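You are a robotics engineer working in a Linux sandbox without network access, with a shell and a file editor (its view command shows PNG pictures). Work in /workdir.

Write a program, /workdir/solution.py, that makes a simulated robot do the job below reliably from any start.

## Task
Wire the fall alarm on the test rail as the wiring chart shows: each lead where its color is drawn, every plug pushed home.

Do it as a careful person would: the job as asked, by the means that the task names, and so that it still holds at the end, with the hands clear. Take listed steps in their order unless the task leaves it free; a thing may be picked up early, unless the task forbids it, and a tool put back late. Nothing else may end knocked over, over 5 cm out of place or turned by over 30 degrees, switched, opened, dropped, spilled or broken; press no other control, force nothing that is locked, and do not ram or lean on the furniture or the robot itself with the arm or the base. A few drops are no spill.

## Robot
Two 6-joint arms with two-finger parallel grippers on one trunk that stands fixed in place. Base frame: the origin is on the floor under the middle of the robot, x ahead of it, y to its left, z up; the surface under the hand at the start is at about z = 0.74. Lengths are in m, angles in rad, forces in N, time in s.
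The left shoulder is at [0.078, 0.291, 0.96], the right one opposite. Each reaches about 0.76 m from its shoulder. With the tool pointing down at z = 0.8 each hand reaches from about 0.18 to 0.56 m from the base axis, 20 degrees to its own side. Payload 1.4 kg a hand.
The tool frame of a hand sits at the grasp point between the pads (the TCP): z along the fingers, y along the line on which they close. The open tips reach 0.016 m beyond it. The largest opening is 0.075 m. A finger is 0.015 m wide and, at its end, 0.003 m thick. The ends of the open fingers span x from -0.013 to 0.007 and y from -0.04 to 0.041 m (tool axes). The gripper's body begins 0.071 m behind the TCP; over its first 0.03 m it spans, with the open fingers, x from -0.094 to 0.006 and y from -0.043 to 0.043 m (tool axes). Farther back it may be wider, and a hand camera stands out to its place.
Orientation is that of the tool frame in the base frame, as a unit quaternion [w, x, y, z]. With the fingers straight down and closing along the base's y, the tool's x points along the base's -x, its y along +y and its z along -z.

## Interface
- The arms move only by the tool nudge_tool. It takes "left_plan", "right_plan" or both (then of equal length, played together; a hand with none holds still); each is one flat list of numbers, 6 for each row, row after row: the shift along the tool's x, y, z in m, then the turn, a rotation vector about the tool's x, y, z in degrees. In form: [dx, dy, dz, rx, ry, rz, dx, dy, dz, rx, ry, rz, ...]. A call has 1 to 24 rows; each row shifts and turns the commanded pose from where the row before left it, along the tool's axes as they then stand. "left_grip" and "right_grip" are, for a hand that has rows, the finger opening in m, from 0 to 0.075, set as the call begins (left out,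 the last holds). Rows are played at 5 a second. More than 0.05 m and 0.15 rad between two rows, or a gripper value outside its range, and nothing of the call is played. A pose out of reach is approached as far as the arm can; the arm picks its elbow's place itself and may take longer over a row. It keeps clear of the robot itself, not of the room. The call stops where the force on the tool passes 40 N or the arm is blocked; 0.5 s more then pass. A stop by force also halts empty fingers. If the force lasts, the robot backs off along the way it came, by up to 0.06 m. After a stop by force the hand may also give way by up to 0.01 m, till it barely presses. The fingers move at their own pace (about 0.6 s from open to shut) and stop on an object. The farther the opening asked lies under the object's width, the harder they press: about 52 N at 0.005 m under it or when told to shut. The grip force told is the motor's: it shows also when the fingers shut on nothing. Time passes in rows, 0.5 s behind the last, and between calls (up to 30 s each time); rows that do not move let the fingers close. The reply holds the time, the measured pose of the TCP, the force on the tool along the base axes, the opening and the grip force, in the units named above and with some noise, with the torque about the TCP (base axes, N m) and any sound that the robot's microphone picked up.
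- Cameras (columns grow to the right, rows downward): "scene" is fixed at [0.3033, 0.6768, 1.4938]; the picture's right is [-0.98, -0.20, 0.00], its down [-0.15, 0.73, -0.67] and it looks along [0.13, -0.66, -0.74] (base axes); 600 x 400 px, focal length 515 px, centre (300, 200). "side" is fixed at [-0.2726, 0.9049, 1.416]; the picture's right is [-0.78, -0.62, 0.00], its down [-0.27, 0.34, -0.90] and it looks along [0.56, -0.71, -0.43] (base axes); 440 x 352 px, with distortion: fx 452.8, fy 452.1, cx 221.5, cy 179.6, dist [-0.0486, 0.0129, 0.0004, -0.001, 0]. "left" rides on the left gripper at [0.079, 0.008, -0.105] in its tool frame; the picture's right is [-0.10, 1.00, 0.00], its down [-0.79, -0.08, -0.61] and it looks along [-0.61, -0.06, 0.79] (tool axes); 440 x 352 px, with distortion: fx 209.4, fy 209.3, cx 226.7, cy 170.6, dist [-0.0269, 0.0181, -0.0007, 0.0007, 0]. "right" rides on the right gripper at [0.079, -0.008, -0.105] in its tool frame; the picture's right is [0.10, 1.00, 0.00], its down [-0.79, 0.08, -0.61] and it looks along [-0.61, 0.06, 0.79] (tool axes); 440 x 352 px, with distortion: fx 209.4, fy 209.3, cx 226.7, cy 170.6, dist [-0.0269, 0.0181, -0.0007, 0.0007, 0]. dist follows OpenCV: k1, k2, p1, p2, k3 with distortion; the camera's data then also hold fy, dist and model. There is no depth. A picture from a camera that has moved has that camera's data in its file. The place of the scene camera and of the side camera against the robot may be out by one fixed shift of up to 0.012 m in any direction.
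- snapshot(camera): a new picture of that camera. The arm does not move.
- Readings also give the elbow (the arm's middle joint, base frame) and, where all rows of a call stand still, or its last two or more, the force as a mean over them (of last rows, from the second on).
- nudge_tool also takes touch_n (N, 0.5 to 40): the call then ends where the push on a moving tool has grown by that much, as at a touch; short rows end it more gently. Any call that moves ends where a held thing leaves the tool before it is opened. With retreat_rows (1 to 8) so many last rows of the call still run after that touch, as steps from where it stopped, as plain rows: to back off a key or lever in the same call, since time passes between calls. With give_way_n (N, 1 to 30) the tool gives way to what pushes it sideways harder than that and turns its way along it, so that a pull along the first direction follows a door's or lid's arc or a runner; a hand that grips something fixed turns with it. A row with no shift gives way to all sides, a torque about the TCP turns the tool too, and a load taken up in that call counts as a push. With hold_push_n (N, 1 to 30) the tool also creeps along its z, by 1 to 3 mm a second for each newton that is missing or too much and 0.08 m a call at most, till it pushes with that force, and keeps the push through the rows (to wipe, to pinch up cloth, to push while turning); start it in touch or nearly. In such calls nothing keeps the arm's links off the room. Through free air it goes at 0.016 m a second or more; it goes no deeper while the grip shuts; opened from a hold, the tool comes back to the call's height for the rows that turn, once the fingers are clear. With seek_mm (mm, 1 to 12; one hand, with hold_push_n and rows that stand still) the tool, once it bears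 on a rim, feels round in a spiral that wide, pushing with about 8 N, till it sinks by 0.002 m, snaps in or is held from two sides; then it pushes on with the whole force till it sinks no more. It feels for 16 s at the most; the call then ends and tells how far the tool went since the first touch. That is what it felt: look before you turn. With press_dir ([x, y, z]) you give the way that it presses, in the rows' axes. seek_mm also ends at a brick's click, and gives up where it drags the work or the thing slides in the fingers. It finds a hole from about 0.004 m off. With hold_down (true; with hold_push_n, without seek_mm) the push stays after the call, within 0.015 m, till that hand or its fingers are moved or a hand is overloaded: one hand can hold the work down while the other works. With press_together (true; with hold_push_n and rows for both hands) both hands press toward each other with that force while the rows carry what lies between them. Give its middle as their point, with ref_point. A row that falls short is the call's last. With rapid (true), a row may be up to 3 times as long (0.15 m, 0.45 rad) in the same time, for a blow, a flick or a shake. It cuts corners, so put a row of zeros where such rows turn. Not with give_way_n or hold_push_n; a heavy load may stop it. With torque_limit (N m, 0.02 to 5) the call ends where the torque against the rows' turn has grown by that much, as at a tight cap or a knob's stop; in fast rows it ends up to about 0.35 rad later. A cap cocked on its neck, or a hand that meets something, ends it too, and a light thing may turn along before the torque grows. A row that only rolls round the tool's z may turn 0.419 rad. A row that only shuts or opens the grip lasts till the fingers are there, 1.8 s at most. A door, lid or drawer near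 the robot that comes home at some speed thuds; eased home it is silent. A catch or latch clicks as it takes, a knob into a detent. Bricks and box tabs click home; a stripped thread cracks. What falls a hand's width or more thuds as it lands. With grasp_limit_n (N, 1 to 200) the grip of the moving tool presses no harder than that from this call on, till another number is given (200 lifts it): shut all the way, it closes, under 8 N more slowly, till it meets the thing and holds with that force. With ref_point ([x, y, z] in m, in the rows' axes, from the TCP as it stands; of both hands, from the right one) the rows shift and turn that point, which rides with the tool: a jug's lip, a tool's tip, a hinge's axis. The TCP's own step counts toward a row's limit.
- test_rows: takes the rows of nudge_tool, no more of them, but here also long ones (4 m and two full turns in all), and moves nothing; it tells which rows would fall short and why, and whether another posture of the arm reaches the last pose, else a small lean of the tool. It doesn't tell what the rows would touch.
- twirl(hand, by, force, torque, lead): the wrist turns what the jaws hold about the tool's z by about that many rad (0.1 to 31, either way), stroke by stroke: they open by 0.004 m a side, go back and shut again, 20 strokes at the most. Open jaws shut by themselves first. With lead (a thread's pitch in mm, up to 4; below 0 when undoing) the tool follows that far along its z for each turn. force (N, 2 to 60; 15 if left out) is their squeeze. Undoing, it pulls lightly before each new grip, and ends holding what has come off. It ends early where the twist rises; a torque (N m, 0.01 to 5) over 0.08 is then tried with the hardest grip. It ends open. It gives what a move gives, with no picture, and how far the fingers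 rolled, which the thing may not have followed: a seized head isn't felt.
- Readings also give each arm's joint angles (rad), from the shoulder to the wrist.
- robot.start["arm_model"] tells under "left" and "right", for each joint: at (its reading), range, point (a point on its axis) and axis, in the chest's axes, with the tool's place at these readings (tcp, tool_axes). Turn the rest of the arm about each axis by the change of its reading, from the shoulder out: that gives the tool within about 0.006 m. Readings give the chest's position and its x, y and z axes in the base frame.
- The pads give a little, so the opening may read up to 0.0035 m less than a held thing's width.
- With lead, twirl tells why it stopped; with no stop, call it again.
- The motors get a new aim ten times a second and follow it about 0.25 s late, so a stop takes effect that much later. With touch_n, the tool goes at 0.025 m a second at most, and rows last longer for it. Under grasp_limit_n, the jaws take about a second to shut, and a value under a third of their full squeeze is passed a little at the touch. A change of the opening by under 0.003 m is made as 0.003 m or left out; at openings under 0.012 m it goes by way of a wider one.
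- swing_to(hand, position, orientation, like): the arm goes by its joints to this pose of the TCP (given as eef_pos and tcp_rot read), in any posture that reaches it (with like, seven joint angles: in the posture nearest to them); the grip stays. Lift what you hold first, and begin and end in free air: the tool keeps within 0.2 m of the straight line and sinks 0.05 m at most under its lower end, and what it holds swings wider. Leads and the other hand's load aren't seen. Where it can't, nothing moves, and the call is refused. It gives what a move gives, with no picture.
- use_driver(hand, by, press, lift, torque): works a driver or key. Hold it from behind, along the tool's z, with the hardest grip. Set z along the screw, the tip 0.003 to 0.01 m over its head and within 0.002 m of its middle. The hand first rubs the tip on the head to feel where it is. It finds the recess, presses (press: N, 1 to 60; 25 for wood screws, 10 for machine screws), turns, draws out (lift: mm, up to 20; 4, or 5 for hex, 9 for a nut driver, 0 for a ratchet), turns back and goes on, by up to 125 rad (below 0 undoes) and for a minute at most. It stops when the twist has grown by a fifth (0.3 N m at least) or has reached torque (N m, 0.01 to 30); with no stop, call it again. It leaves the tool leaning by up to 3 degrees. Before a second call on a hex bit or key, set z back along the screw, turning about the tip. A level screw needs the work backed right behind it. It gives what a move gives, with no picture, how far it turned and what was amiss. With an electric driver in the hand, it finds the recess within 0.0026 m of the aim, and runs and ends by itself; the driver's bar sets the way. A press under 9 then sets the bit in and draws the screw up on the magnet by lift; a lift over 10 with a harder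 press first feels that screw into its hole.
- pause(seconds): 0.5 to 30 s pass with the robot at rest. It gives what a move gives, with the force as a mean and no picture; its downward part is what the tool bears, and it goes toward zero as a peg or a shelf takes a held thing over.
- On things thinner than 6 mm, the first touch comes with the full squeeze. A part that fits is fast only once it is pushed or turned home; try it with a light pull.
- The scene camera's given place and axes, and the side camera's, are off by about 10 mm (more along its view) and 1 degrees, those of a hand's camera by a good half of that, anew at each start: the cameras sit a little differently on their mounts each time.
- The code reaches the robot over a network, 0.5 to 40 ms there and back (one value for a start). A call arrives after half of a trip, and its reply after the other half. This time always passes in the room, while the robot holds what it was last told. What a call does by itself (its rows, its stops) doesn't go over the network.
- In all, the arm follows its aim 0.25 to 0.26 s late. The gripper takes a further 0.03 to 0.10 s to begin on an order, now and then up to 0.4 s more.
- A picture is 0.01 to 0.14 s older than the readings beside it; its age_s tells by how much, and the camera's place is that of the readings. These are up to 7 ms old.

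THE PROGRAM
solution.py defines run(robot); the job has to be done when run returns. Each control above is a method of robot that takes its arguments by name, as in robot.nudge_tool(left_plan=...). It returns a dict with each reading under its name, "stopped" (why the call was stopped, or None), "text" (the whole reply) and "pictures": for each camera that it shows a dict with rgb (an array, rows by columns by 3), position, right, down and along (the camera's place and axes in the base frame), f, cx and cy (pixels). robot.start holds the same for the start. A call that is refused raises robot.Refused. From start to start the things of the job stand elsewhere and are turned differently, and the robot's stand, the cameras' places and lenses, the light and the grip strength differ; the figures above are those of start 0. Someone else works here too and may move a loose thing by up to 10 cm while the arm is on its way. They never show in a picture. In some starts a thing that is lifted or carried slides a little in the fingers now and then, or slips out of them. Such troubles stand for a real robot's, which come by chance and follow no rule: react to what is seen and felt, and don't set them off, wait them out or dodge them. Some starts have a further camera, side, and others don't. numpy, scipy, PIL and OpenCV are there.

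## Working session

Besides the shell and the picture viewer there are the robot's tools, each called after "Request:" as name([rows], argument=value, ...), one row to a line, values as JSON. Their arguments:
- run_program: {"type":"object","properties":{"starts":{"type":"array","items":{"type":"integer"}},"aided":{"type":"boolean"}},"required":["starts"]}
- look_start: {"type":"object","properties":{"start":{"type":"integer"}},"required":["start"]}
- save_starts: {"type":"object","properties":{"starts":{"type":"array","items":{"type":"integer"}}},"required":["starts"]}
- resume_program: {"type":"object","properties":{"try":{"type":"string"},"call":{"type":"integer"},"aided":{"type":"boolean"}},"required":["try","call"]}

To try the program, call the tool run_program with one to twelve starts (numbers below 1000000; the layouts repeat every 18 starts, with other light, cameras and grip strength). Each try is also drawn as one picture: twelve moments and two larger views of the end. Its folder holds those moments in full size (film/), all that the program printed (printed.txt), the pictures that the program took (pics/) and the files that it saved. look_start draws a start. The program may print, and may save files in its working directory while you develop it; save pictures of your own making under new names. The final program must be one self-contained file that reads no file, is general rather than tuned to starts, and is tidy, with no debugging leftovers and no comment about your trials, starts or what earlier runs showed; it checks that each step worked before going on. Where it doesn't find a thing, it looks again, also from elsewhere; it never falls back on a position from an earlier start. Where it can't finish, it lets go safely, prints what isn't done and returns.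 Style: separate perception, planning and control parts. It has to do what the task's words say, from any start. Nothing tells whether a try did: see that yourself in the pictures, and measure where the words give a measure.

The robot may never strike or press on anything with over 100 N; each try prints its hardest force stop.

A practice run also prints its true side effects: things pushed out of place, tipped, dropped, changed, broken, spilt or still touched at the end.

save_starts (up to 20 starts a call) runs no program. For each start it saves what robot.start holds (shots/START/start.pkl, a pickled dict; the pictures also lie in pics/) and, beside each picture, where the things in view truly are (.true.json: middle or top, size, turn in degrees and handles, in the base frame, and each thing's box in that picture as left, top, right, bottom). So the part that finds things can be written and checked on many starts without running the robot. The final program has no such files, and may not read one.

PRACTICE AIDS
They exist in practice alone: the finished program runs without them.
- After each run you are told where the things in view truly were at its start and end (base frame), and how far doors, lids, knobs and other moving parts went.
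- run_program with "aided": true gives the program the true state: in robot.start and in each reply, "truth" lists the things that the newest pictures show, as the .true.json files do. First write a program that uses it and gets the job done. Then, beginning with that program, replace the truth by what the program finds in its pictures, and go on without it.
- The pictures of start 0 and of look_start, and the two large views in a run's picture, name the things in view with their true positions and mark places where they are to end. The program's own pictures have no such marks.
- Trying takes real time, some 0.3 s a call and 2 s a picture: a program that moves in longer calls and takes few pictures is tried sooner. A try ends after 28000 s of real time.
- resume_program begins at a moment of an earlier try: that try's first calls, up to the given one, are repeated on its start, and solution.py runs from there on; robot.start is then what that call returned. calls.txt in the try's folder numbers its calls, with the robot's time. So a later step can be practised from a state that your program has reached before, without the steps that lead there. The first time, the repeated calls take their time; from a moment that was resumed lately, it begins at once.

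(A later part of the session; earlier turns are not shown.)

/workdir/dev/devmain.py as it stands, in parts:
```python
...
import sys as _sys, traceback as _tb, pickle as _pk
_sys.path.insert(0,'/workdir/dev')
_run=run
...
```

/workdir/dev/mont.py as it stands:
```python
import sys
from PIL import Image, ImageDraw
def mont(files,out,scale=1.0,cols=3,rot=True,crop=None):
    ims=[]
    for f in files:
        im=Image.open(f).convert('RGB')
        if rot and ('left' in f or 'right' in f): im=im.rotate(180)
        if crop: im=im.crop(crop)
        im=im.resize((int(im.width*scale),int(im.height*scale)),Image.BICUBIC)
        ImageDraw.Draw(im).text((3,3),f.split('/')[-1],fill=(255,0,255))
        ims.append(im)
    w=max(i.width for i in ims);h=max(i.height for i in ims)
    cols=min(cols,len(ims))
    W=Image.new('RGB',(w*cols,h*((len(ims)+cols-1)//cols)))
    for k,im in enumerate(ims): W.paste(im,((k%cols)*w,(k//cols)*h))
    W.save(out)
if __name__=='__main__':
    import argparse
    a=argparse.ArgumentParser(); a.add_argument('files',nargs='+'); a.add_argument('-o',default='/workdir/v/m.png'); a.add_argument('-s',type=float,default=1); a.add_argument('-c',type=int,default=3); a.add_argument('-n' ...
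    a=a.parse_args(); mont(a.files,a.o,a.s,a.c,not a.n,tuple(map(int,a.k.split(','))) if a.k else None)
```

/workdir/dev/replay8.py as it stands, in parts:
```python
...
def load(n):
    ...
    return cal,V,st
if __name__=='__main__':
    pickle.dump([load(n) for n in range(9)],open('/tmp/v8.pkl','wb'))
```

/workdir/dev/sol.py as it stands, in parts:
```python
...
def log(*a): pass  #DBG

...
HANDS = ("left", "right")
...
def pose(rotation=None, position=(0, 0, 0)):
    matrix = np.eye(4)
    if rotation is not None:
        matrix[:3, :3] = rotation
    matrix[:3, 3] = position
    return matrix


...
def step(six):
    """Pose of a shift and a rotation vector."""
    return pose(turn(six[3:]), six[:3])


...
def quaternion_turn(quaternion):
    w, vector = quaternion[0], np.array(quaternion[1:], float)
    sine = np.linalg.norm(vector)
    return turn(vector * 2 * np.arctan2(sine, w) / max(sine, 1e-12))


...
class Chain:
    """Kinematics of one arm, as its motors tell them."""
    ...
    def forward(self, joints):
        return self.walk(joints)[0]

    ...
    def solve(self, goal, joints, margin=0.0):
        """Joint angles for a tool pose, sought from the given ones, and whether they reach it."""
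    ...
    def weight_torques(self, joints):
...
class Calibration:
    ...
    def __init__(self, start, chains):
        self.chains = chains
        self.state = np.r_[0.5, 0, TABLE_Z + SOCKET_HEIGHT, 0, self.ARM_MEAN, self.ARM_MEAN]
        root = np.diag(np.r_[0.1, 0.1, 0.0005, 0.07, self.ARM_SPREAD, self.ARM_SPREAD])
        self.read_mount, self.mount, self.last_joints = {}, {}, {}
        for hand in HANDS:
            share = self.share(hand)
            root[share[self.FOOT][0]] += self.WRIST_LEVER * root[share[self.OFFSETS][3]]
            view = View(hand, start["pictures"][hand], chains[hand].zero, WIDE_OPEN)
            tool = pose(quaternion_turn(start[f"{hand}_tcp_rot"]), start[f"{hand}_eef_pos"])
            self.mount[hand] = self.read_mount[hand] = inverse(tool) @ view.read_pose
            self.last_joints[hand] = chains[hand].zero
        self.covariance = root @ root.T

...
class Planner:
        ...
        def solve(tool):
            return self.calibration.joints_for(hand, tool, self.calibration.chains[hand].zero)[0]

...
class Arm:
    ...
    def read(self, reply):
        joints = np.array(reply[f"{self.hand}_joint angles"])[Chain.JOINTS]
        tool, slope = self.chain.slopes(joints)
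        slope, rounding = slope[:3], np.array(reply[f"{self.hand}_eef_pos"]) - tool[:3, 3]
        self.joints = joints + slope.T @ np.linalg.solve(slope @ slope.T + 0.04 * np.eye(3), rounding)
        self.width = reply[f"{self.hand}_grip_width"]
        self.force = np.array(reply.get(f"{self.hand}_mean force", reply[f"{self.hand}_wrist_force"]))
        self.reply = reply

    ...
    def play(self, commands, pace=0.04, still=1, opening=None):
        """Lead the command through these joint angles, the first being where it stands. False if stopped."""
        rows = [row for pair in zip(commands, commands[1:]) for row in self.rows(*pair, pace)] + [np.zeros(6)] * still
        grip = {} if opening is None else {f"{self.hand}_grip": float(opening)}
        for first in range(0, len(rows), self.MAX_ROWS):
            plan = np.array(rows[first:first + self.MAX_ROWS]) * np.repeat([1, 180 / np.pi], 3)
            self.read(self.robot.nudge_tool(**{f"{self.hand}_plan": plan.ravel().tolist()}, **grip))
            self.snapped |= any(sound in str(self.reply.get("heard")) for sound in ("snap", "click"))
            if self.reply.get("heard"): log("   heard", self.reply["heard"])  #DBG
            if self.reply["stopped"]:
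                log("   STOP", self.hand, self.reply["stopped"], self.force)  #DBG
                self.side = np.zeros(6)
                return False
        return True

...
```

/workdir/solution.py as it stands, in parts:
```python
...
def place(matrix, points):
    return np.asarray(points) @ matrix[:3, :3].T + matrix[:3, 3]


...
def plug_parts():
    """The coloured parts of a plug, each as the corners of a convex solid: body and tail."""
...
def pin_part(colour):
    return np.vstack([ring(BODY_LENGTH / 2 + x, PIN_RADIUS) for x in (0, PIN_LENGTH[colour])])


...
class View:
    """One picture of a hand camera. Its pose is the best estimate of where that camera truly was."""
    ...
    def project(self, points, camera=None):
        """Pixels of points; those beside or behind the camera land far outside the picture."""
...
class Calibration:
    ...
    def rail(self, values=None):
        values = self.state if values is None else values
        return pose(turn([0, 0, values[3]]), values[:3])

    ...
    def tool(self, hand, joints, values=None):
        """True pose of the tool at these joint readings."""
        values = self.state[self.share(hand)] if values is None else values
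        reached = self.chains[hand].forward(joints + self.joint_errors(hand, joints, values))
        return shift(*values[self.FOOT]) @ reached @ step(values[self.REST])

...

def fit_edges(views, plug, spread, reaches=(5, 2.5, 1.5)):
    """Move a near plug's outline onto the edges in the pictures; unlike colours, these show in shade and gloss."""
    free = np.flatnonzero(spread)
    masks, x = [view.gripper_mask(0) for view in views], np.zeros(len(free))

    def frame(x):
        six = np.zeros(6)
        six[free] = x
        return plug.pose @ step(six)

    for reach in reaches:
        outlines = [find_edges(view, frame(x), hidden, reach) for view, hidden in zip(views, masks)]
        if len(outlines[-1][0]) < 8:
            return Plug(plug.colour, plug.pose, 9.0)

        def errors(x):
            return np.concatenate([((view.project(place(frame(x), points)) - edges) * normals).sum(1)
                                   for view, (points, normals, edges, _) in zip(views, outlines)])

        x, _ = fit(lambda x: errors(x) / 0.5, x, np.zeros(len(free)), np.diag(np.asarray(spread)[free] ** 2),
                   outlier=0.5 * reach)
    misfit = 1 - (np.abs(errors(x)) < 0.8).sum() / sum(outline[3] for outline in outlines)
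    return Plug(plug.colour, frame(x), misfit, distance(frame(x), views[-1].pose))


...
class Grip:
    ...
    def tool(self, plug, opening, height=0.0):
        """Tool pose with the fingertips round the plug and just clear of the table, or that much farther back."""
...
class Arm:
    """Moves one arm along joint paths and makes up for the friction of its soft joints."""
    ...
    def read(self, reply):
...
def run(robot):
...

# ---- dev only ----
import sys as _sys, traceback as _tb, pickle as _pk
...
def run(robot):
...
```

View /workdir/runs/009_start0/film.png

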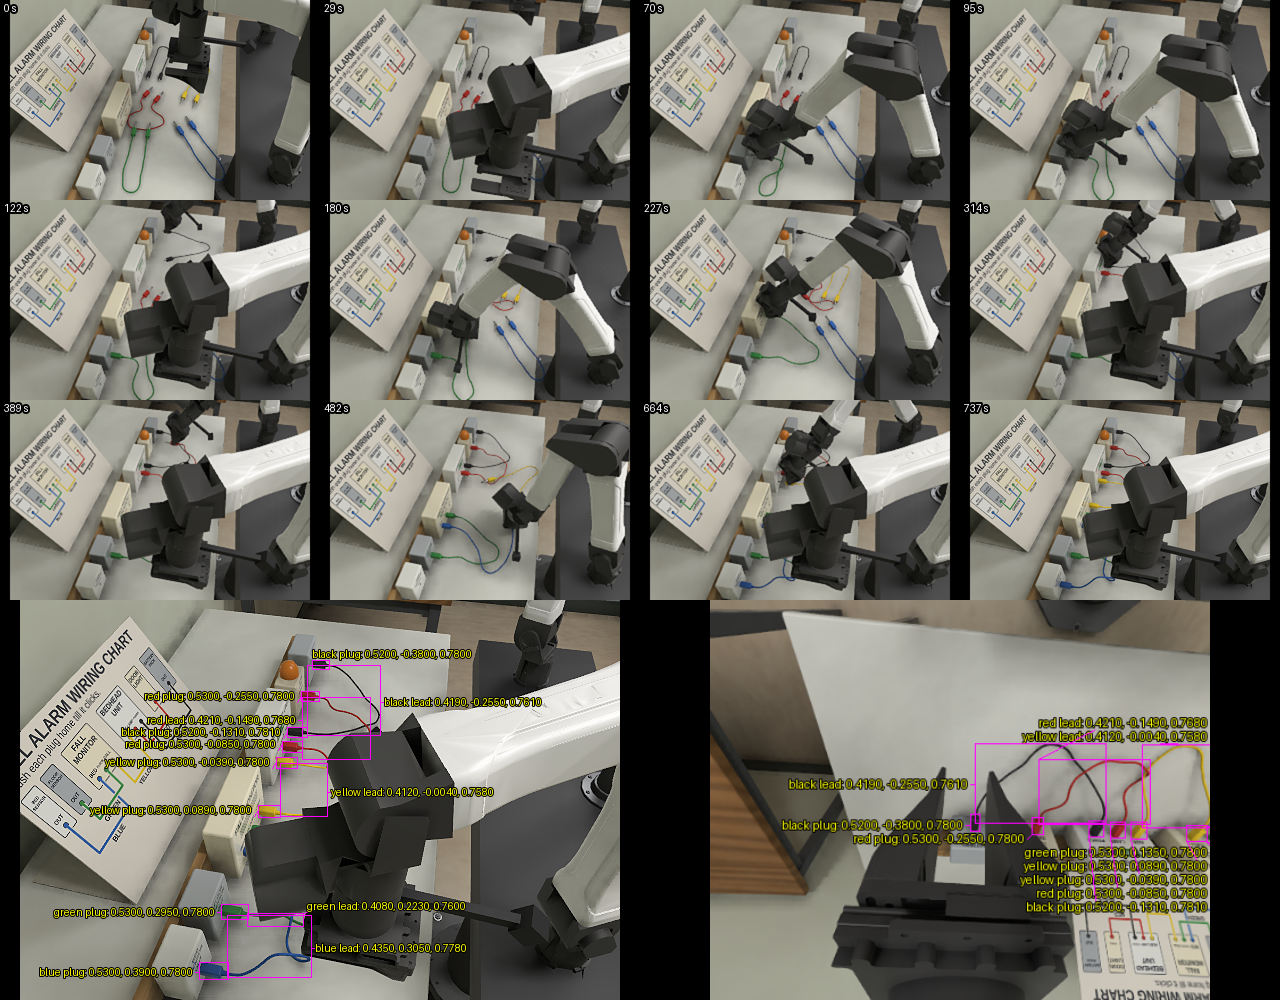

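```bash
cd /workdir; sed 's/stopped in row \([0-9]*\).*\(blocked\|limit\).*/row \1 \2/' runs/009_start0/log.txt | awk '($1>=38 && $1<=67) || ($1>=188 && $1<=210) || ($1>=311 && $1<=337) || ($1>=490 && $1<=518)' | cut -c1-150 | tr -s ' '
```

```text
39 at -28 [-24.8 0.6 3.3 0.2 -0.7 0.2]
40 look left 12 [-0.5 0. -1.2 0. -0.4 -0.1]
40 held [ 0.7 -0.1 -1.4 0.1 -6.7 0.1] misfit 0.31 width 0.0143
41 at -0.021 [-9. 0.1 13.5 0.3 -3.8 0.1] [-1. 1. -1. 1. 1. -1.]
42 at -0.015 [-27.8 1.3 -8. 0.5 2.8 0.2] [-1. 1. -1. 1. 1. -1.]
43 at -0.01 [-17.7 -0.5 -2.3 0.6 0.4 0. ] [ 1. 1. -1. -1. 1. -1.]
44 look left 9 [-0. 1.6 0.3 -0.1 0.2 -0.2]
44 held [ 1.4 -0.1 0.7 -0.4 5. 0. ] misfit 0.15 width 0.0143
45 at -0.006 [-3. 1.1 0.6 0.1 1.1 0.3] [ 1. 1. 1. -1. 1. -1.]
46 at -0.003 [-0.6 0.4 1.3 0.1 -0.5 0.3] [ 1. 1. 1. -1. 1. -1.]
47 push 0 [-0.5 0.4 -1.8 0.1 -0.4 0.3] [-0.8 0.1 1. ]
48 push 3 [ 6.7 0.3 3.8 0.1 -1.8 0.2] [-3.5 0.9 0.8]
49 push 3 [11.3 -0.3 1. 0.1 -1.6 0.1] [-4.1 -0.7 -1.9]
50 push 3 [16.2 -0.3 0.7 0.1 -1.7 0.1] [-4.8 0. 0.9]
51 push 3 [17.1 -0.1 0.6 0.1 -1.1 0.2] [-6.5 0.2 1.6]
52 push 6 [18.4 -0.1 1.2 0.1 -1.1 0.2] [-9.1 -0.3 2.2]
53 push 6 [18.5 0. 1.2 0.1 -1.1 0.2] [-11. 0.5 3.6]
54 push 9 [19.5 0.1 1.8 0.1 -1.3 0.2] [-12.3 0.2 1.9]
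55 push 12 [23. 0.5 1.9 0.2 -1.6 0.1] [-11.3 0.4 1.7]
56 push 12 [23.2 0.7 1.6 0.2 -1.6 0.2] [-16. -0.5 3.7]
57 push 15 [23.3 0.5 1.4 0.2 -1.3 0.1] [-15.5 0.3 2.8]
58 push 18 [23.2 0.2 1.3 0.3 -1.2 0.1] [-16. 0.4 3.8]
59 push 21 [23.3 0.6 1.2 0.2 -1.2 0.1] [-15.2 -0.6 5.3]
60 STOP left row 8 blocked
60 push 24 [21.8 0.6 0.4 0.2 -0.9 0.1] [-1.5 -1. 1.4]
61 STOP left row 9 blocked
61 push 27 [23.4 0.5 2. 0.2 -1.4 0.1] [ 1.2 -1.3 -3. ]
62 STOP left row 9 blocked
62 push 27 [25.1 0.2 1.4 0.3 -1.7 -0. ] [ 1.8 -0.6 -3.4]
63 STOP left row 9 blocked
63 push 27 [25.9 0.4 1.6 0.3 -1.9 0. ] [ 2.3 -0.6 -4.1]
64 STOP left row 9 blocked
64 push 30 [27.7 0. 3.1 0.4 -2.6 -0.1] [ 4.1 -0.2 -5.4]
65 heard snap
65 STOP left row 9 blocked
65 push 30 [37.2 0.1 3.1 0.4 -3.8 -0.1] [ 6.7 -1.1 -7.7]
67 look left 8 [-0.1 -0.2 -0.2 0. 0.1 0.2]
67 held [ 1.1 -0.2 -0.5 0.1 0. 0.1] misfit 0.46 width 0.0141
188 at -0.021 [-21.5 -0.2 0.6 0.8 -0.6 0.1] [-1. 1. -1. 1. -1. -1.]
189 at -0.015 [-14. 1.6 0.5 0.5 -0.4 0.1] [-1. 1. -1. 1. -1. -1.]
190 at -0.01 [-15.4 -0. -1.3 0.2 0.1 0.1] [-1. 1. -1. 1. -1. -1.]
191 look right 7 [-0.3 0.5 0. -0. -0.1 0. ]
191 held [-0.1 -0.1 0.2 -0.1 0.8 -0.1] misfit 0.15 width 0.0141
192 at -0.006 [-5.2 0.4 1. 0.3 0.3 -0.4] [-1. 1. -1. 1. -1. -1.]
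193 at -0.003 [-4.5 -1.5 -0.2 0.3 0.7 0. ] [-1. 1. -1. 1. -1. -1.]
194 push 0 [-3.8 -0.3 -2.5 0.1 0.8 0.3] [-1.8 -0.7 0. ]
195 push 3 [ 4.1 2.9 4.4 0.8 -0.6 0.2] [-3.9 -1.5 0.4]
196 push 3 [ 7.8 0. 0.3 0.4 -0.1 -0. ] [-2.8 -2. -0.3]
197 push 3 [12.6 0.2 0.1 0.4 -0.3 -0.1] [-3.5 -2.3 -0.3]
198 push 3 [15.2 -0.2 -0.1 0.1 -0.1 -0.1] [-5.6 -1.4 -0.4]
199 push 3 [15.7 -0.1 -0.3 -0.2 0.1 0.1] [-7.7 -1.2 0.8]
200 push 6 [18. -0.4 0.3 0. 0.1 0. ] [-7.4 -0.9 -0.2]
201 push 6 [21. -0.4 0.4 0.1 -0. -0. ] [-7.4 -0.9 -0.3]
202 push 6 [23.1 -0.3 0.4 -0.1 -0. 0. ] [-9.5 -1.8 1.1]
203 push 6 [23.5 -0.3 0.3 -0.3 0.2 0.1] [-11. -1.5 1.3]
204 push 9 [24.2 -0.9 0.9 -0.2 0.1 -0. ] [-13.3 -1.5 1.1]
205 push 12 [24.5 -0.9 0.8 -0.2 0.1 0.1] [-13.6 -1.5 1.6]
206 push 15 [25.4 -0.9 0.8 -0.2 0.1 0. ] [-14.2 -1.6 2.8]
207 push 18 [26.5 -0.8 0.9 -0.2 -0. -0. ] [-15.7 -1.2 4.2]
208 push 21 [32.6 -0.7 1.2 0.3 -0.9 -0.2] [-11.7 -1. 1.2]
209 heard snap
209 push 21 [36.2 -1. 0.9 0. -0.6 -0.3] [-12.5 -0.9 0. ]
311 at -0.021 [-20.7 0.1 1.1 0.2 -0.7 0.2] [-1. 1. -1. 1. -1. -1.]
312 at -0.015 [-14.1 0.8 0.8 -0. 0. 0.2] [-1. 1. -1. 1. -1. -1.]
313 at -0.01 [-12. 0.2 -1.4 -0.1 0.4 0.1] [-1. 1. -1. 1. -1. -1.]
314 look right 3 [-0.4 0.2 0.2 -0.2 0. 0.1]
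314 held [ 0. -0. -0.9 0.5 -3.9 0. ] misfit 0.23 width 0.0141
315 at -0.006 [ 1.6 0.6 6.5 0.5 -2. 0.1] [-1. 1. -1. 1. -1. -1.]
316 at -0.003 [-8.6 -1.4 -3.5 0.2 0.7 -0. ] [-1. 1. -1. 1. -1. -1.]
317 push 0 [-9.6 -1.2 -3.9 0.1 1. -0. ] [-1.1 -0.5 0.5]
318 push 3 [ 3.5 -0.1 5.6 0.4 -1.7 -0.1] [-2.3 0. -0.1]
319 push 3 [11.6 -0.3 2.5 0.3 -1.1 -0.2] [-3.9 -0.3 -1.3]
320 push 3 [12.5 -0.4 1.4 0.1 0.1 -0.2] [-6.9 -0.9 1.7]
321 push 6 [13.4 -0.3 1.8 0.2 0. -0.3] [-11.9 -0.3 3.8]
322 push 9 [14.2 -0.4 2.6 0.2 -0.1 -0.4] [-15. 0.4 2.4]
323 push 12 [14.3 -0.5 2.6 0.2 -0.1 -0.4] [-15.4 0.7 3.9]
324 push 15 [14.5 -0.6 2.3 0.2 0. -0.4] [-17.2 0.6 4.5]
325 push 18 [14.5 -0.6 2.3 0.3 0.1 -0.4] [-17.1 0.2 5.3]
326 push 21 [14.5 -0.6 2.4 0.2 0.1 -0.4] [-16.1 0.1 6.3]
327 STOP right row 7 blocked
327 push 24 [13.2 -0.8 2.4 0.2 0.3 -0.4] [-2. 0.2 1.9]
328 STOP right row 9 blocked
328 push 27 [13. -0.4 2.2 0.3 0.2 -0.2] [ 1.7 0.4 -3.6]
329 STOP right row 8 blocked
329 push 30 [14.2 -0.7 3.7 0.4 -0.6 -0.3] [ 1.5 0.3 -6.5]
330 STOP right row 9 blocked
330 push 30 [15.1 -0.9 4.2 0.5 -1. -0.3] [ 3. 1.3 -5.5]
331 STOP right row 9 blocked
331 push 33 [16.2 -0.8 5.5 0.6 -2. -0.3] [ 2.7 0.6 -6.3]
332 STOP right row 9 blocked
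332 push 36 [16.4 -0.8 4.2 0.7 -1.8 -0.3] [ 3.6 1.1 -6.6]
333 STOP right row 9 blocked
333 push 39 [18.3 -0.8 3.7 0.8 -2.6 -0.3] [ 1.4 1. -5.2]
334 STOP right row 9 blocked
334 push 39 [22.9 -1.1 4.9 0.8 -3.1 -0.4] [ 5.2 1.6 -8. ]
335 STOP right row 9 blocked
335 push 39 [33.2 -1.2 5.3 0.8 -3.9 -0.5] [ 8.8 0.9 -10.8]
336 heard snap
336 STOP right row 9 blocked
336 push 39 [34.8 -0.9 2.5 0.7 -2.2 -0.4] [ 4. 1.4 -6.1]
490 at -0.021 [-26.1 0.1 -0.2 0.5 -0.4 0.3] [-1. 1. -1. 1. -1. -1.]
491 at -0.015 [-12.6 1.4 2.4 0.6 -0.5 -0.3] [-1. 1. -1. 1. -1. -1.]
492 at -0.01 [-12.7 -2.5 -1.2 1. 0.8 -0. ] [-1. 1. -1. 1. -1. -1.]
493 look right 3 [-0. 0.2 -0. -0. 0. 0.1]
493 held [ 1. 0.1 -0.2 -0.1 0.5 -0.1] misfit 0.17 width 0.0141
494 at -0.006 [-9.6 0.6 -0.2 1.4 1. 0.2] [-1. 1. -1. -1. -1. -1.]
495 at -0.003 [-3.5 0.9 0.3 2. 0. 0.3] [-1. 1. -1. -1. -1. -1.]
496 push 0 [ 4.5 6.8 3.7 2.1 -0.9 0.5] [-2.7 -1.9 0.2]
497 push 0 [ 5.8 5.8 -0.8 1.1 -0. 0.8] [-3.9 -1.7 0.8]
498 push 0 [ 5.8 5.8 -1. 1. 0.2 0.8] [-4. -1.1 1.3]
499 push 3 [ 6.6 5.2 -0.8 0.9 0.1 0.7] [-7.5 -2.3 0.4]
500 push 6 [ 7.4 4.9 -0.4 0.8 -0. 0.7] [-10.5 -1.1 1.4]
501 push 9 [ 8.4 4.3 0.1 0.8 -0.1 0.6] [-14.1 -2.1 2.4]
502 push 12 [ 8.5 4.3 -0. 0.7 -0. 0.6] [-14.4 -2.2 3. ]
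503 push 15 [ 8.5 4.3 -0. 0.6 0. 0.7] [-14.2 -1.8 1.6]
504 push 18 [8.6 4.4 0.1 0.6 0.1 0.7] [-13.5 -2.9 2.4]
505 push 21 [ 8.6 4.4 -0.2 0.5 0.1 0.7] [-15.7 -2. 3.3]
506 push 24 [ 8.6 4.5 -0.3 0.5 0.1 0.8] [-14.8 -2. 4.3]
507 push 27 [ 8.7 4.5 -0.4 0.4 0.1 0.8] [-15.1 -2.5 3.1]
508 STOP right row 7 blocked
508 push 30 [ 6.7 5. -0.7 0.6 0.3 1.1] [-0.6 0. -1.4]
509 STOP right row 9 blocked
509 push 33 [ 7.9 3.4 0.9 1.2 -0.6 0.7] [-0.6 0.8 0.3]
510 STOP right row 9 blocked
510 push 33 [ 9.5 -0.1 2.2 0.7 -0.3 0.4] [ 0.2 0.1 -0.6]
511 STOP right row 9 blocked
511 push 33 [19.7 -1.6 4.4 1.7 -2.2 -0.5] [-1.1 1.3 -0.5]
512 STOP right row 9 limit
512 push 33 [19.7 -1.4 3.1 0.9 -1.2 -0.2] [-0.3 0.7 -0.7]
513 STOP right row 9 limit
513 push 36 [21.2 -2. 4.2 1.5 -1.9 -0.3] [-2.3 1.1 -0.6]
514 STOP right row 8 limit
514 push 36 [21.5 -1.5 3.1 1.2 -1.3 -0.1] [-1.8 1.6 -1. ]
515 STOP right row 9 limit
515 push 39 [22.8 -1.4 3.1 1.5 -1.7 -0.2] [ 0. 0. -4.1]
516 STOP right row 9 limit
516 push 39 [26.8 -2. 4.5 1.8 -2.2 -0.4] [-0.1 1.5 -6.1]
517 heard snap
517 STOP right row 9 blocked
517 push 39 [40. -1.9 3.6 1.2 -2.7 -0.7] [ 0.8 1.4 -5.4]
```

```bash
cd /workdir; cat > dev/lag.py <<'E'
"""reconstruct the true commanded joints of a logged run"""
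import sys; sys.path.insert(0,'/workdir/dev')
from sol import *
import pickle
np.set_printoptions(suppress=True,linewidth=220,precision=2)
def series(run):
    L=pickle.load(open(f'/workdir/runs/{run}/log.pkl','rb')); st=L[0][2]; out={}
    for h in HANDS:
        ch=Chain(st,h); T=pose(quaternion_turn(st[h+'_tcp_rot']),st[h+'_eef_pos']); q=np.array(st[h+'_joint angles'])[Chain.JOINTS]; T=ch.forward(q); c=q.copy(); R=[]
        for i,(name,kw,r) in enumerate(L):
            if name!='nudge_tool': continue
            q=np.array(r[h+'_joint angles'])[Chain.JOINTS]; rows=np.array(kw.get(h+'_plan',[])).reshape(-1,6); cs=[c]
            for row in rows:
                T=T@step(row*np.repeat([1,np.pi/180],3)); c=ch.solve(T,c)[0]; cs.append(c)
            if r['stopped'] and len(rows): T=ch.forward(q); c=q.copy()
            R.append(dict(i=i,t=r['clock'],q=q,c=c.copy(),cs=np.array(cs),n=len(rows),stop=bool(r['stopped']),f=np.array(r[h+'_wrist_force']),g=ch.weight_torques(q)))
        out[h]=R
    return out
if __name__=='__main__':
    o=series(sys.argv[1]); pickle.dump(o,open('/tmp/lag.pkl','wb'))
    a,b=int(sys.argv[3]),int(sys.argv[4]); R=o[sys.argv[2]]
    for p,r in zip(R,R[1:]):
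        if a<=r['i']<=b: print(r['i'],'%.1f'%(r['t']-p['t']),r['n'],'dc',np.degrees(r['c']-p['c']),'dq',np.degrees(r['q']-p['q']),'lag',np.degrees(r['c']-r['q']))
E
python3 dev/lag.py 009_start0 left 26 48;  python3 dev/lag.py 009_start0 right 485 497; python3 dev/lag.py 009_start0 right 308 319
```

```text
26 4.8 21 dc [ 32.02  31.12   9.48 -63.42 -36.98 -52.01] dq [ 31.8   30.65   9.8  -61.99 -36.5  -51.51] lag [ 0.24  1.17 -0.97 -0.93 -0.82 -0.8 ]
28 2.4 5 dc [ 0.89  4.47 -1.25 -1.35  3.26 -1.5 ] dq [ 0.92  4.35 -0.97 -1.72  1.72 -1.72] lag [ 0.21  1.29 -1.25 -0.57  0.72 -0.58]
30 2.6 10 dc [-0.71  4.99  1.87 -7.82 -4.53  4.02] dq [-0.29  4.76  0.06 -7.1  -2.92  3.04] lag [-0.21  1.52  0.57 -1.28 -0.89  0.4 ]
32 0.9 1 dc [ 0.    0.53 -0.01 -0.57  0.    0.  ] dq [ 0.    0.11  0.   -0.17 -0.06  0.17] lag [-0.21  1.94  0.56 -1.68 -0.83  0.23]
33 1.1 2 dc [0. 0. 0. 0. 0. 0.] dq [-0.11  0.23  0.   -0.52 -0.23  0.11] lag [-0.1   1.71  0.56 -1.16 -0.6   0.11]
34 2.0 7 dc [ -0.13 -14.01   2.12  12.7   -0.51  -2.16] dq [ -0.11 -11.23   2.52  10.31  -0.17  -1.32] lag [-0.12 -1.07  0.16  1.23 -0.94 -0.73]
36 3.6 15 dc [ -5.39 -20.13  26.92 -27.35  40.4   78.47] dq [ -5.27 -20.28  26.59 -24.92  38.5   76.72] lag [-0.24 -0.91  0.49 -1.2   0.95  1.02]
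38 1.5 4 dc [ -0.32  10.19   2.75 -11.46   0.63   0.61] dq [ -0.34   8.37   2.81 -10.6    0.69   0.92] lag [-0.22  0.91  0.44 -2.06  0.89  0.71]
39 1.6 5 dc [-0.2   4.04 -7.88  3.55 -0.02 -1.52] dq [-0.06  4.01 -6.88  1.38  0.17 -0.34] lag [-0.36  0.94 -0.57  0.12  0.7  -0.47]
41 0.9 1 dc [-0.01  2.08 -8.71 14.34 -0.02  0.  ] dq [ 0.    1.83 -8.54 10.6   0.   -0.17] lag [-0.37  1.19 -0.74  3.86  0.68 -0.29]
42 0.8 1 dc [-0.    2.09 -2.22  3.94 -0.02  0.  ] dq [-0.11  2.18 -1.95  6.53  0.    0.  ] lag [-0.26  1.11 -1.01  1.27  0.66 -0.29]
43 0.7 1 dc [ 0.42  0.   -0.   -5.36  0.02 -0.01] dq [ 0.29  0.   -0.11 -2.29  0.23  0.  ] lag [-0.12  1.11 -0.89 -1.8   0.45 -0.3 ]
45 0.9 1 dc [ 0.17  0.06  3.21 -6.97  0.02  0.01] dq [ 0.    0.11  1.6  -6.19  0.    0.  ] lag [ 0.05  1.05  0.72 -2.58  0.47 -0.28]
46 0.8 1 dc [ 0.13  0.04  1.14 -2.23  0.01  0.  ] dq [ 0.11  0.    1.26 -3.04  0.06  0.  ] lag [ 0.07  1.08  0.59 -1.77  0.43 -0.28]
47 0.9 2 dc [-0.09  0.73 -1.38  1.2  -0.31 -0.22] dq [ 0.    0.57  0.   -0.4  -0.06  0.  ] lag [-0.02  1.24 -0.79 -0.17  0.18 -0.5 ]
48 0.9 2 dc [-0.02 -0.4  -0.9  -3.96  0.03  0.  ] dq [ 0.    0.   -0.57 -0.8   0.06 -0.11] lag [-0.04  0.84 -1.12 -3.33  0.15 -0.39]
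485 2.6 9 dc [ 14.87  13.89 -22.41  17.72  32.7   41.21] dq [ 14.9   11.8  -22.46  17.99  32.43  40.79] lag [ 0.68  0.29 -0.92  1.37  0.13  1.3 ]
487 1.5 4 dc [-0.55  6.08  2.89 -8.63 -1.69  0.93] dq [-0.29  6.07  1.49 -6.53  0.    1.2 ] lag [ 0.42  0.3   0.48 -0.72 -1.56  1.03]
488 1.6 5 dc [-2.62  3.29 -6.74  2.71 -1.92 -3.75] dq [-2.52  3.15 -5.33  0.92 -1.95 -2.41] lag [ 0.33  0.45 -0.94  1.07 -1.54 -0.31]
490 0.9 1 dc [-0.37  0.01 -0.    0.   -0.    0.  ] dq [-0.4   0.06 -0.17  0.11 -0.17 -0.4 ] lag [ 0.36  0.4  -0.77  0.96 -1.37  0.09]
491 0.7 1 dc [-0.78  1.73 -3.56  2.33 -0.02 -0.63] dq [-0.8   1.6  -3.61  1.78 -0.11 -0.29] lag [ 0.39  0.52 -0.72  1.51 -1.27 -0.26]
492 0.8 1 dc [-0.98  0.02 -0.   -0.01 -2.08 -0.34] dq [-0.97  0.    0.    0.63 -1.66 -0.4 ] lag [ 0.38  0.54 -0.72  0.87 -1.69 -0.2 ]
494 0.9 1 dc [-0.   -0.   -0.01 -2.63  0.01 -0.31] dq [ 0.    0.   -0.11 -0.74 -0.34 -0.34] lag [ 0.38  0.54 -0.61 -1.01 -1.33 -0.17]
495 0.7 1 dc [-0.46  0.46 -0.01 -1.67  0.01 -0.44] dq [-0.52  0.52  0.   -1.66 -0.17 -0.46] lag [ 0.43  0.49 -0.62 -1.02 -1.15 -0.15]
496 1.0 2 dc [ 0.38  1.06 -2.14  2.12  1.74 -0.43] dq [ 0.17  0.97 -2.06  0.06  0.4  -0.4 ] lag [ 0.65  0.57 -0.7   1.04  0.19 -0.18]
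497 0.9 2 dc [-0.64  1.08 -1.97  0.66 -0.37 -0.57] dq [-0.17  1.03 -1.43  1.55 -0.11 -0.63] lag [ 0.18  0.62 -1.24  0.15 -0.07 -0.12]
308 1.2 2 dc [ -0.64   7.95   3.01 -11.95  -0.6   -0.48] dq [ -0.29   7.56   3.04 -10.6   -0.8   -0.69] lag [-1.11  0.    0.96 -2.04 -0.38 -1.51]
309 1.5 5 dc [-0.84  4.25 -7.97  3.08 -0.12 -0.17] dq [-0.92  4.01 -6.93  0.   -0.23 -0.4 ] lag [-1.03  0.24 -0.08  1.04 -0.27 -1.28]
311 0.9 1 dc [-0.21  1.6  -2.06  2.64  0.03  0.01] dq [-0.29  1.43 -1.38  1.55 -0.29 -0.11] lag [-0.95  0.41 -0.76  2.13  0.04 -1.15]
312 0.8 1 dc [-0.1   1.11 -2.18  1.76  0.01  0.01] dq [ 0.    1.09 -2.52  2.12  0.11 -0.11] lag [-1.05  0.44 -0.41  1.77 -0.07 -1.03]
313 0.7 1 dc [-0.17  0.75 -0.86 -0.02 -0.   -0.  ] dq [-0.11  0.69 -0.86  0.63  0.    0.  ] lag [-1.11  0.5  -0.41  1.12 -0.07 -1.03]
315 0.9 1 dc [-0.13  1.29 -5.3   7.46  0.04  0.05] dq [-0.17  1.2  -5.44  5.67 -0.11  0.  ] lag [-1.07  0.59 -0.27  2.91  0.08 -0.99]
316 0.8 1 dc [-0.01  0.47  0.03  1.    0.01  0.01] dq [-0.11  0.52 -0.06  2.18  0.    0.  ] lag [-0.96  0.54 -0.18  1.73  0.09 -0.98]
317 0.9 2 dc [ 0.3  -0.22 -0.17 -0.29  0.36  0.05] dq [ 0.    0.   -0.11  0.52  0.11  0.  ] lag [-0.66  0.33 -0.24  0.92  0.34 -0.93]
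318 1.0 2 dc [-0.06 -0.53 -0.65 -4.1   0.31  0.  ] dq [ 0.    0.   -0.63 -2.18  0.    0.  ] lag [-0.73 -0.2  -0.26 -1.    0.65 -0.92]
319 0.9 2 dc [-0.25  2.07 -3.49  1.39 -0.15 -0.21] dq [-0.11  1.78 -2.81  1.49  0.06  0.  ] lag [-0.86  0.09 -0.94 -1.1   0.44 -1.13]
```

```bash
cd /workdir
python3 - <<'E'
import pickle
L=pickle.load(open('/workdir/runs/009_start0/log.pkl','rb'))
print(L[40][0],L[40][2].keys()); print(L[39][2]['clock'],L[40][2]['clock'],L[40][2]['pictures']['left']['age_s'],L[39][2]['left_joint angles'],L[40][2].get('left_joint angles'))
E
python3 dev/mont.py runs/009_start0/pics/{037,040,044}_left.png runs/009_start0/pics/{310,314}_right.png runs/009_start0/pics/{372,374,377,407,441}_left.png runs/009_start0/pics/{228,493}_right.png -s 3 -c 4 -k 160,130,280,240 -o v/m.png
```

```text
snapshot dict_keys(['stopped', 'text', 'taken', 'pictures'])Traceback (most recent call last):
  File "<stdin>", line 3, in <module>
KeyError: 'clock'
Traceback (most recent call last):
  File "/workdir/dev/mont.py", line 20, in <module>
    a=a.parse_args(); mont(a.files,a.o,a.s,a.c,not a.n,tuple(map(int,a.k.split(','))) if a.k else None)
                      ~~~~^^^^^^^^^^^^^^^^^^^^^^^^^^^^^^^^^^^^^^^^^^^^^^^^^^^^^^^^^^^^^^^^^^^^^^^^^^^^^
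  File "/workdir/dev/mont.py", line 6, in mont
    im=Image.open(f).convert('RGB')
       ~~~~~~~~~~^^^
FileNotFoundError: [Errno 2] No such file or directory: 'runs/009_start0/pics/040_left.png'
```

View /workdir/v/m.png

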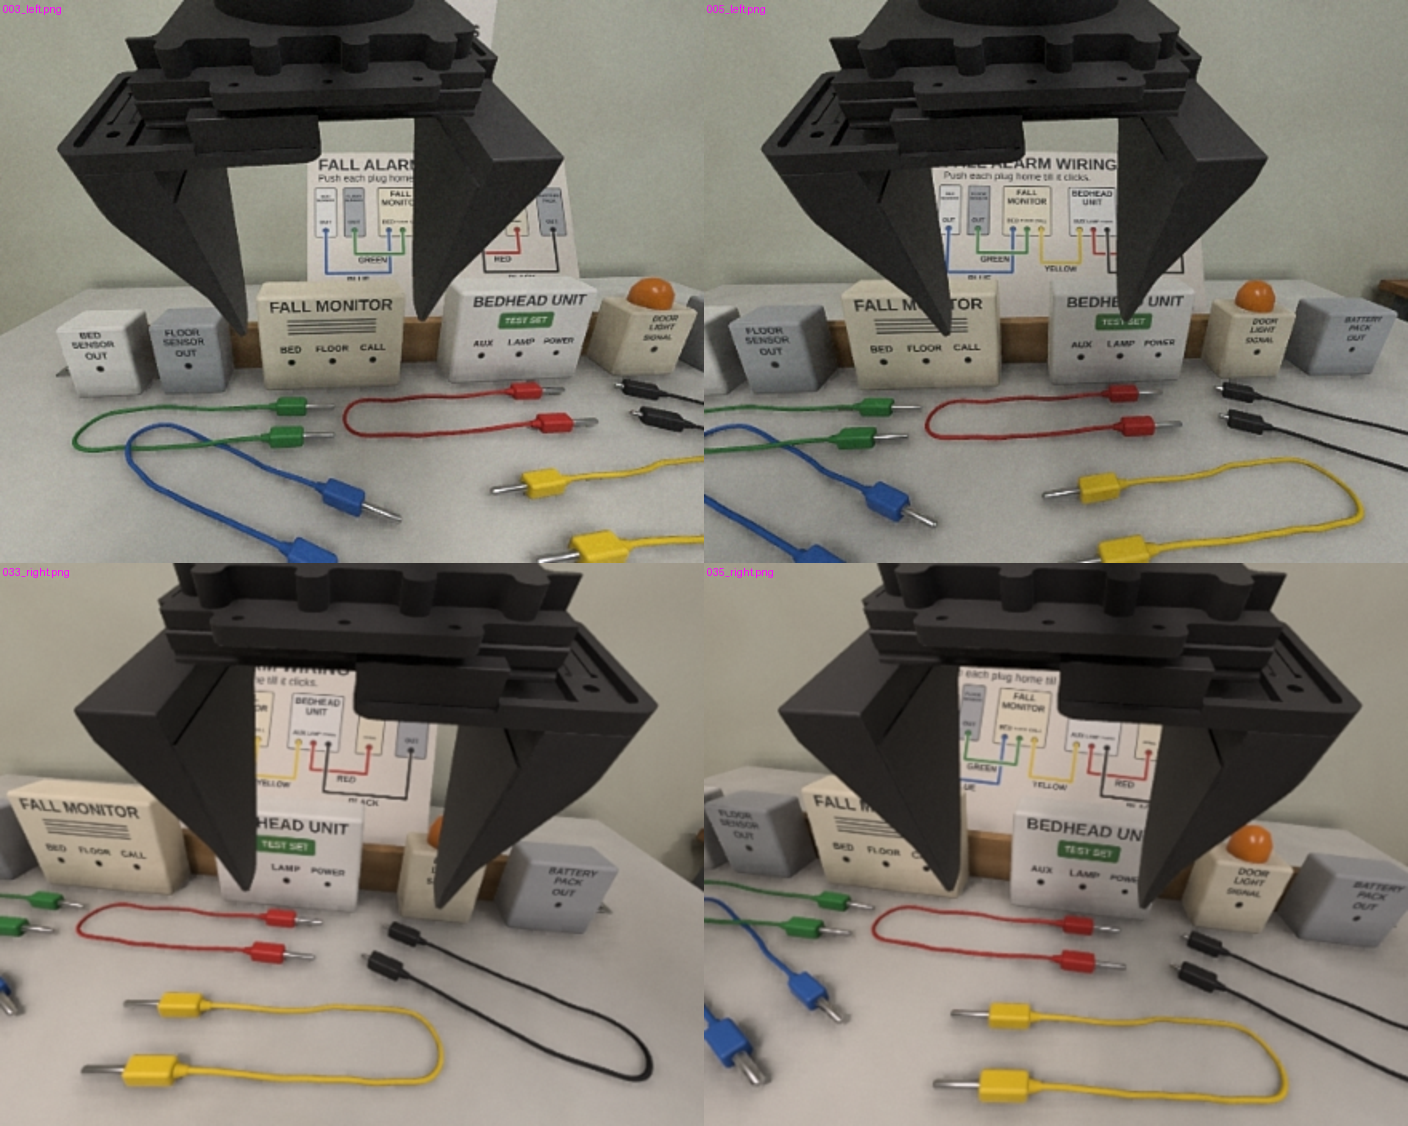

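```bash
cd /workdir; ls runs/009_start0/pics | wc -l; du -sh runs/009_start0; df -h /workdir | tail -1; cat > dev/replay.py <<'E'
"""replay a logged run through its own solution.py; gives the fits made (kept in runs/X/fits.pkl)"""
import sys,pickle,types,numpy as np
sys.path.insert(0,'/workdir/dev')
def replay(run):
    L=pickle.load(open(f'/workdir/runs/{run}/log.pkl','rb'))
    src=open(f'/workdir/runs/{run}/solution.py').read().split('# ---- dev only')[0]
    m=types.ModuleType('old'); sys.modules['old']=m; exec(src,m.__dict__)
    class R:
        start=L[0][2]; Refused=RuntimeError; i=0
        def __getattr__(s,name):
            def f(**kw):
                R.i+=1; assert L[R.i][0]==name,(R.i,name); return L[R.i][2]
            return f
    rec=[]
    def snap(v): return dict(hand=v.hand,i=v.index,joints=v.joints,opening=v.opening,pose=v.pose.copy(),tool=v.tool.copy(),marks=len(v.marks))
    pic=m.Arm.picture
    def picture(s): v=pic(s); v.index=R.i; return v
    m.Arm.picture=picture
    def hook(name,f):
        old=getattr(m.Job,name)
        def g(s,*a,**k): return f(old,s,*a,**k)
        setattr(m.Job,name,g)
    ctx={}
    def join(old,s,plug,socket,*a): ctx.update(join=R.i,socket=socket,colour=plug.colour,job=s); return old(s,plug,socket,*a)
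    hook('join',join)
    def look(old,s,arm,held=None,*a,**k):
        v=old(s,arm,held,*a,**k)
        rec.append(dict(kind='look',view=snap(v),held=None if held is None else held.pose.copy(),rail=s.calibration.rail(),seated=dict(s.bench.seated),lying=[(p.colour,p.pose.copy()) for p in s.bench.lying],**{k:v for k,v in ctx.items() if k!='job'})); return v
    hook('look',look)
    if hasattr(m,'fit_edges'):
        fe=m.fit_edges
        def fit_edges(views,plug,*a,**k):
            p=fe(views,plug,*a,**k); rec[-1].setdefault('fits',[]).append((plug.pose.copy(),p.pose.copy(),p.misfit,[snap(v) for v in views])); return p
        m.fit_edges=fit_edges
    try: m.run(R())
    except (IndexError,AssertionError) as e: print('replay ended',R.i,repr(e))
    pickle.dump(rec,open(f'/workdir/runs/{run}/fits.pkl','wb'))
def load(run):
    import sol
    L=pickle.load(open(f'/workdir/runs/{run}/log.pkl','rb')); rec=pickle.load(open(f'/workdir/runs/{run}/fits.pkl','rb'))
    def view(s):
        v=sol.View(s['hand'],L[s['i']][2]['pictures'][s['hand']],s['joints'],s['opening']); v.pose=s['pose']; v.tool=s['tool']; v.index=s['i']; return v
    return rec,view
def crop(v,frames,centre=None,size=(110,100),z=3,text='',colour=None):
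    import sol,cv2
    c=v.project(frames[0][:3,3]) if centre is None else centre
    o=np.round(c-np.array(size)/2).astype(int); M=np.array([[z,0,-o[0]*z+(z-1)/2],[0,z,-o[1]*z+(z-1)/2]],float)
    im=cv2.warpAffine(np.clip(v.rgb,0,255).astype(np.uint8),M,(size[0]*z,size[1]*z),flags=cv2.INTER_CUBIC)
    for F,col in zip(frames,((255,0,255),(0,255,255),(255,255,255))):
        for part in sol.plug_parts()[:1]+([sol.pin_part(colour)] if colour else []):
            px=v.project(sol.place(F,part))@M[:,:2].T+M[:,2]
            cv2.polylines(im,[cv2.convexHull(np.round(px*8).astype(np.int32))],True,col,1,cv2.LINE_AA,3)
    im=np.ascontiguousarray(im[::-1,::-1]); cv2.putText(im,text,(2,12),0,0.45,(255,255,255),1); return im
def sheet(ims,cols=4,out='/workdir/v/m.png'):
    import cv2
    ims=ims+[np.zeros_like(ims[0])]*(-len(ims)%cols)
    cv2.imwrite(out,np.vstack([np.hstack(ims[i:i+cols]) for i in range(0,len(ims),cols)])[...,::-1])
if __name__=='__main__':
    for r in sys.argv[1:]: replay(r)
E
time python3 dev/replay.py 009_start0; cat > /tmp/t.py <<'E'
import sys; sys.path.insert(0,'/workdir/dev')
from replay import *
rec,view=load('009_start0')
ims=[]
for r in rec:
    if r['view']['i'] in (37,40,44,310,314,372,374,377,407,441,228,493):
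        ims.append(crop(view(r['view']),[r['fits'][-1][1]],size=(84,84),z=4,text='%d'%r['view']['i'],colour=r['colour']))
sheet(ims)
E
python3 /tmp/t.py
```

```text
254
88M	runs/009_start0
/dev/vda        252G  2.9G   79G   4% /
seated [0, 1, 2, 3, 4, 5, 6, 7, 8, 9] {'yellow': 5, 'blue': 1} t=737
real	0m35.951s
user	0m34.967s
sys	0m0.845s
```

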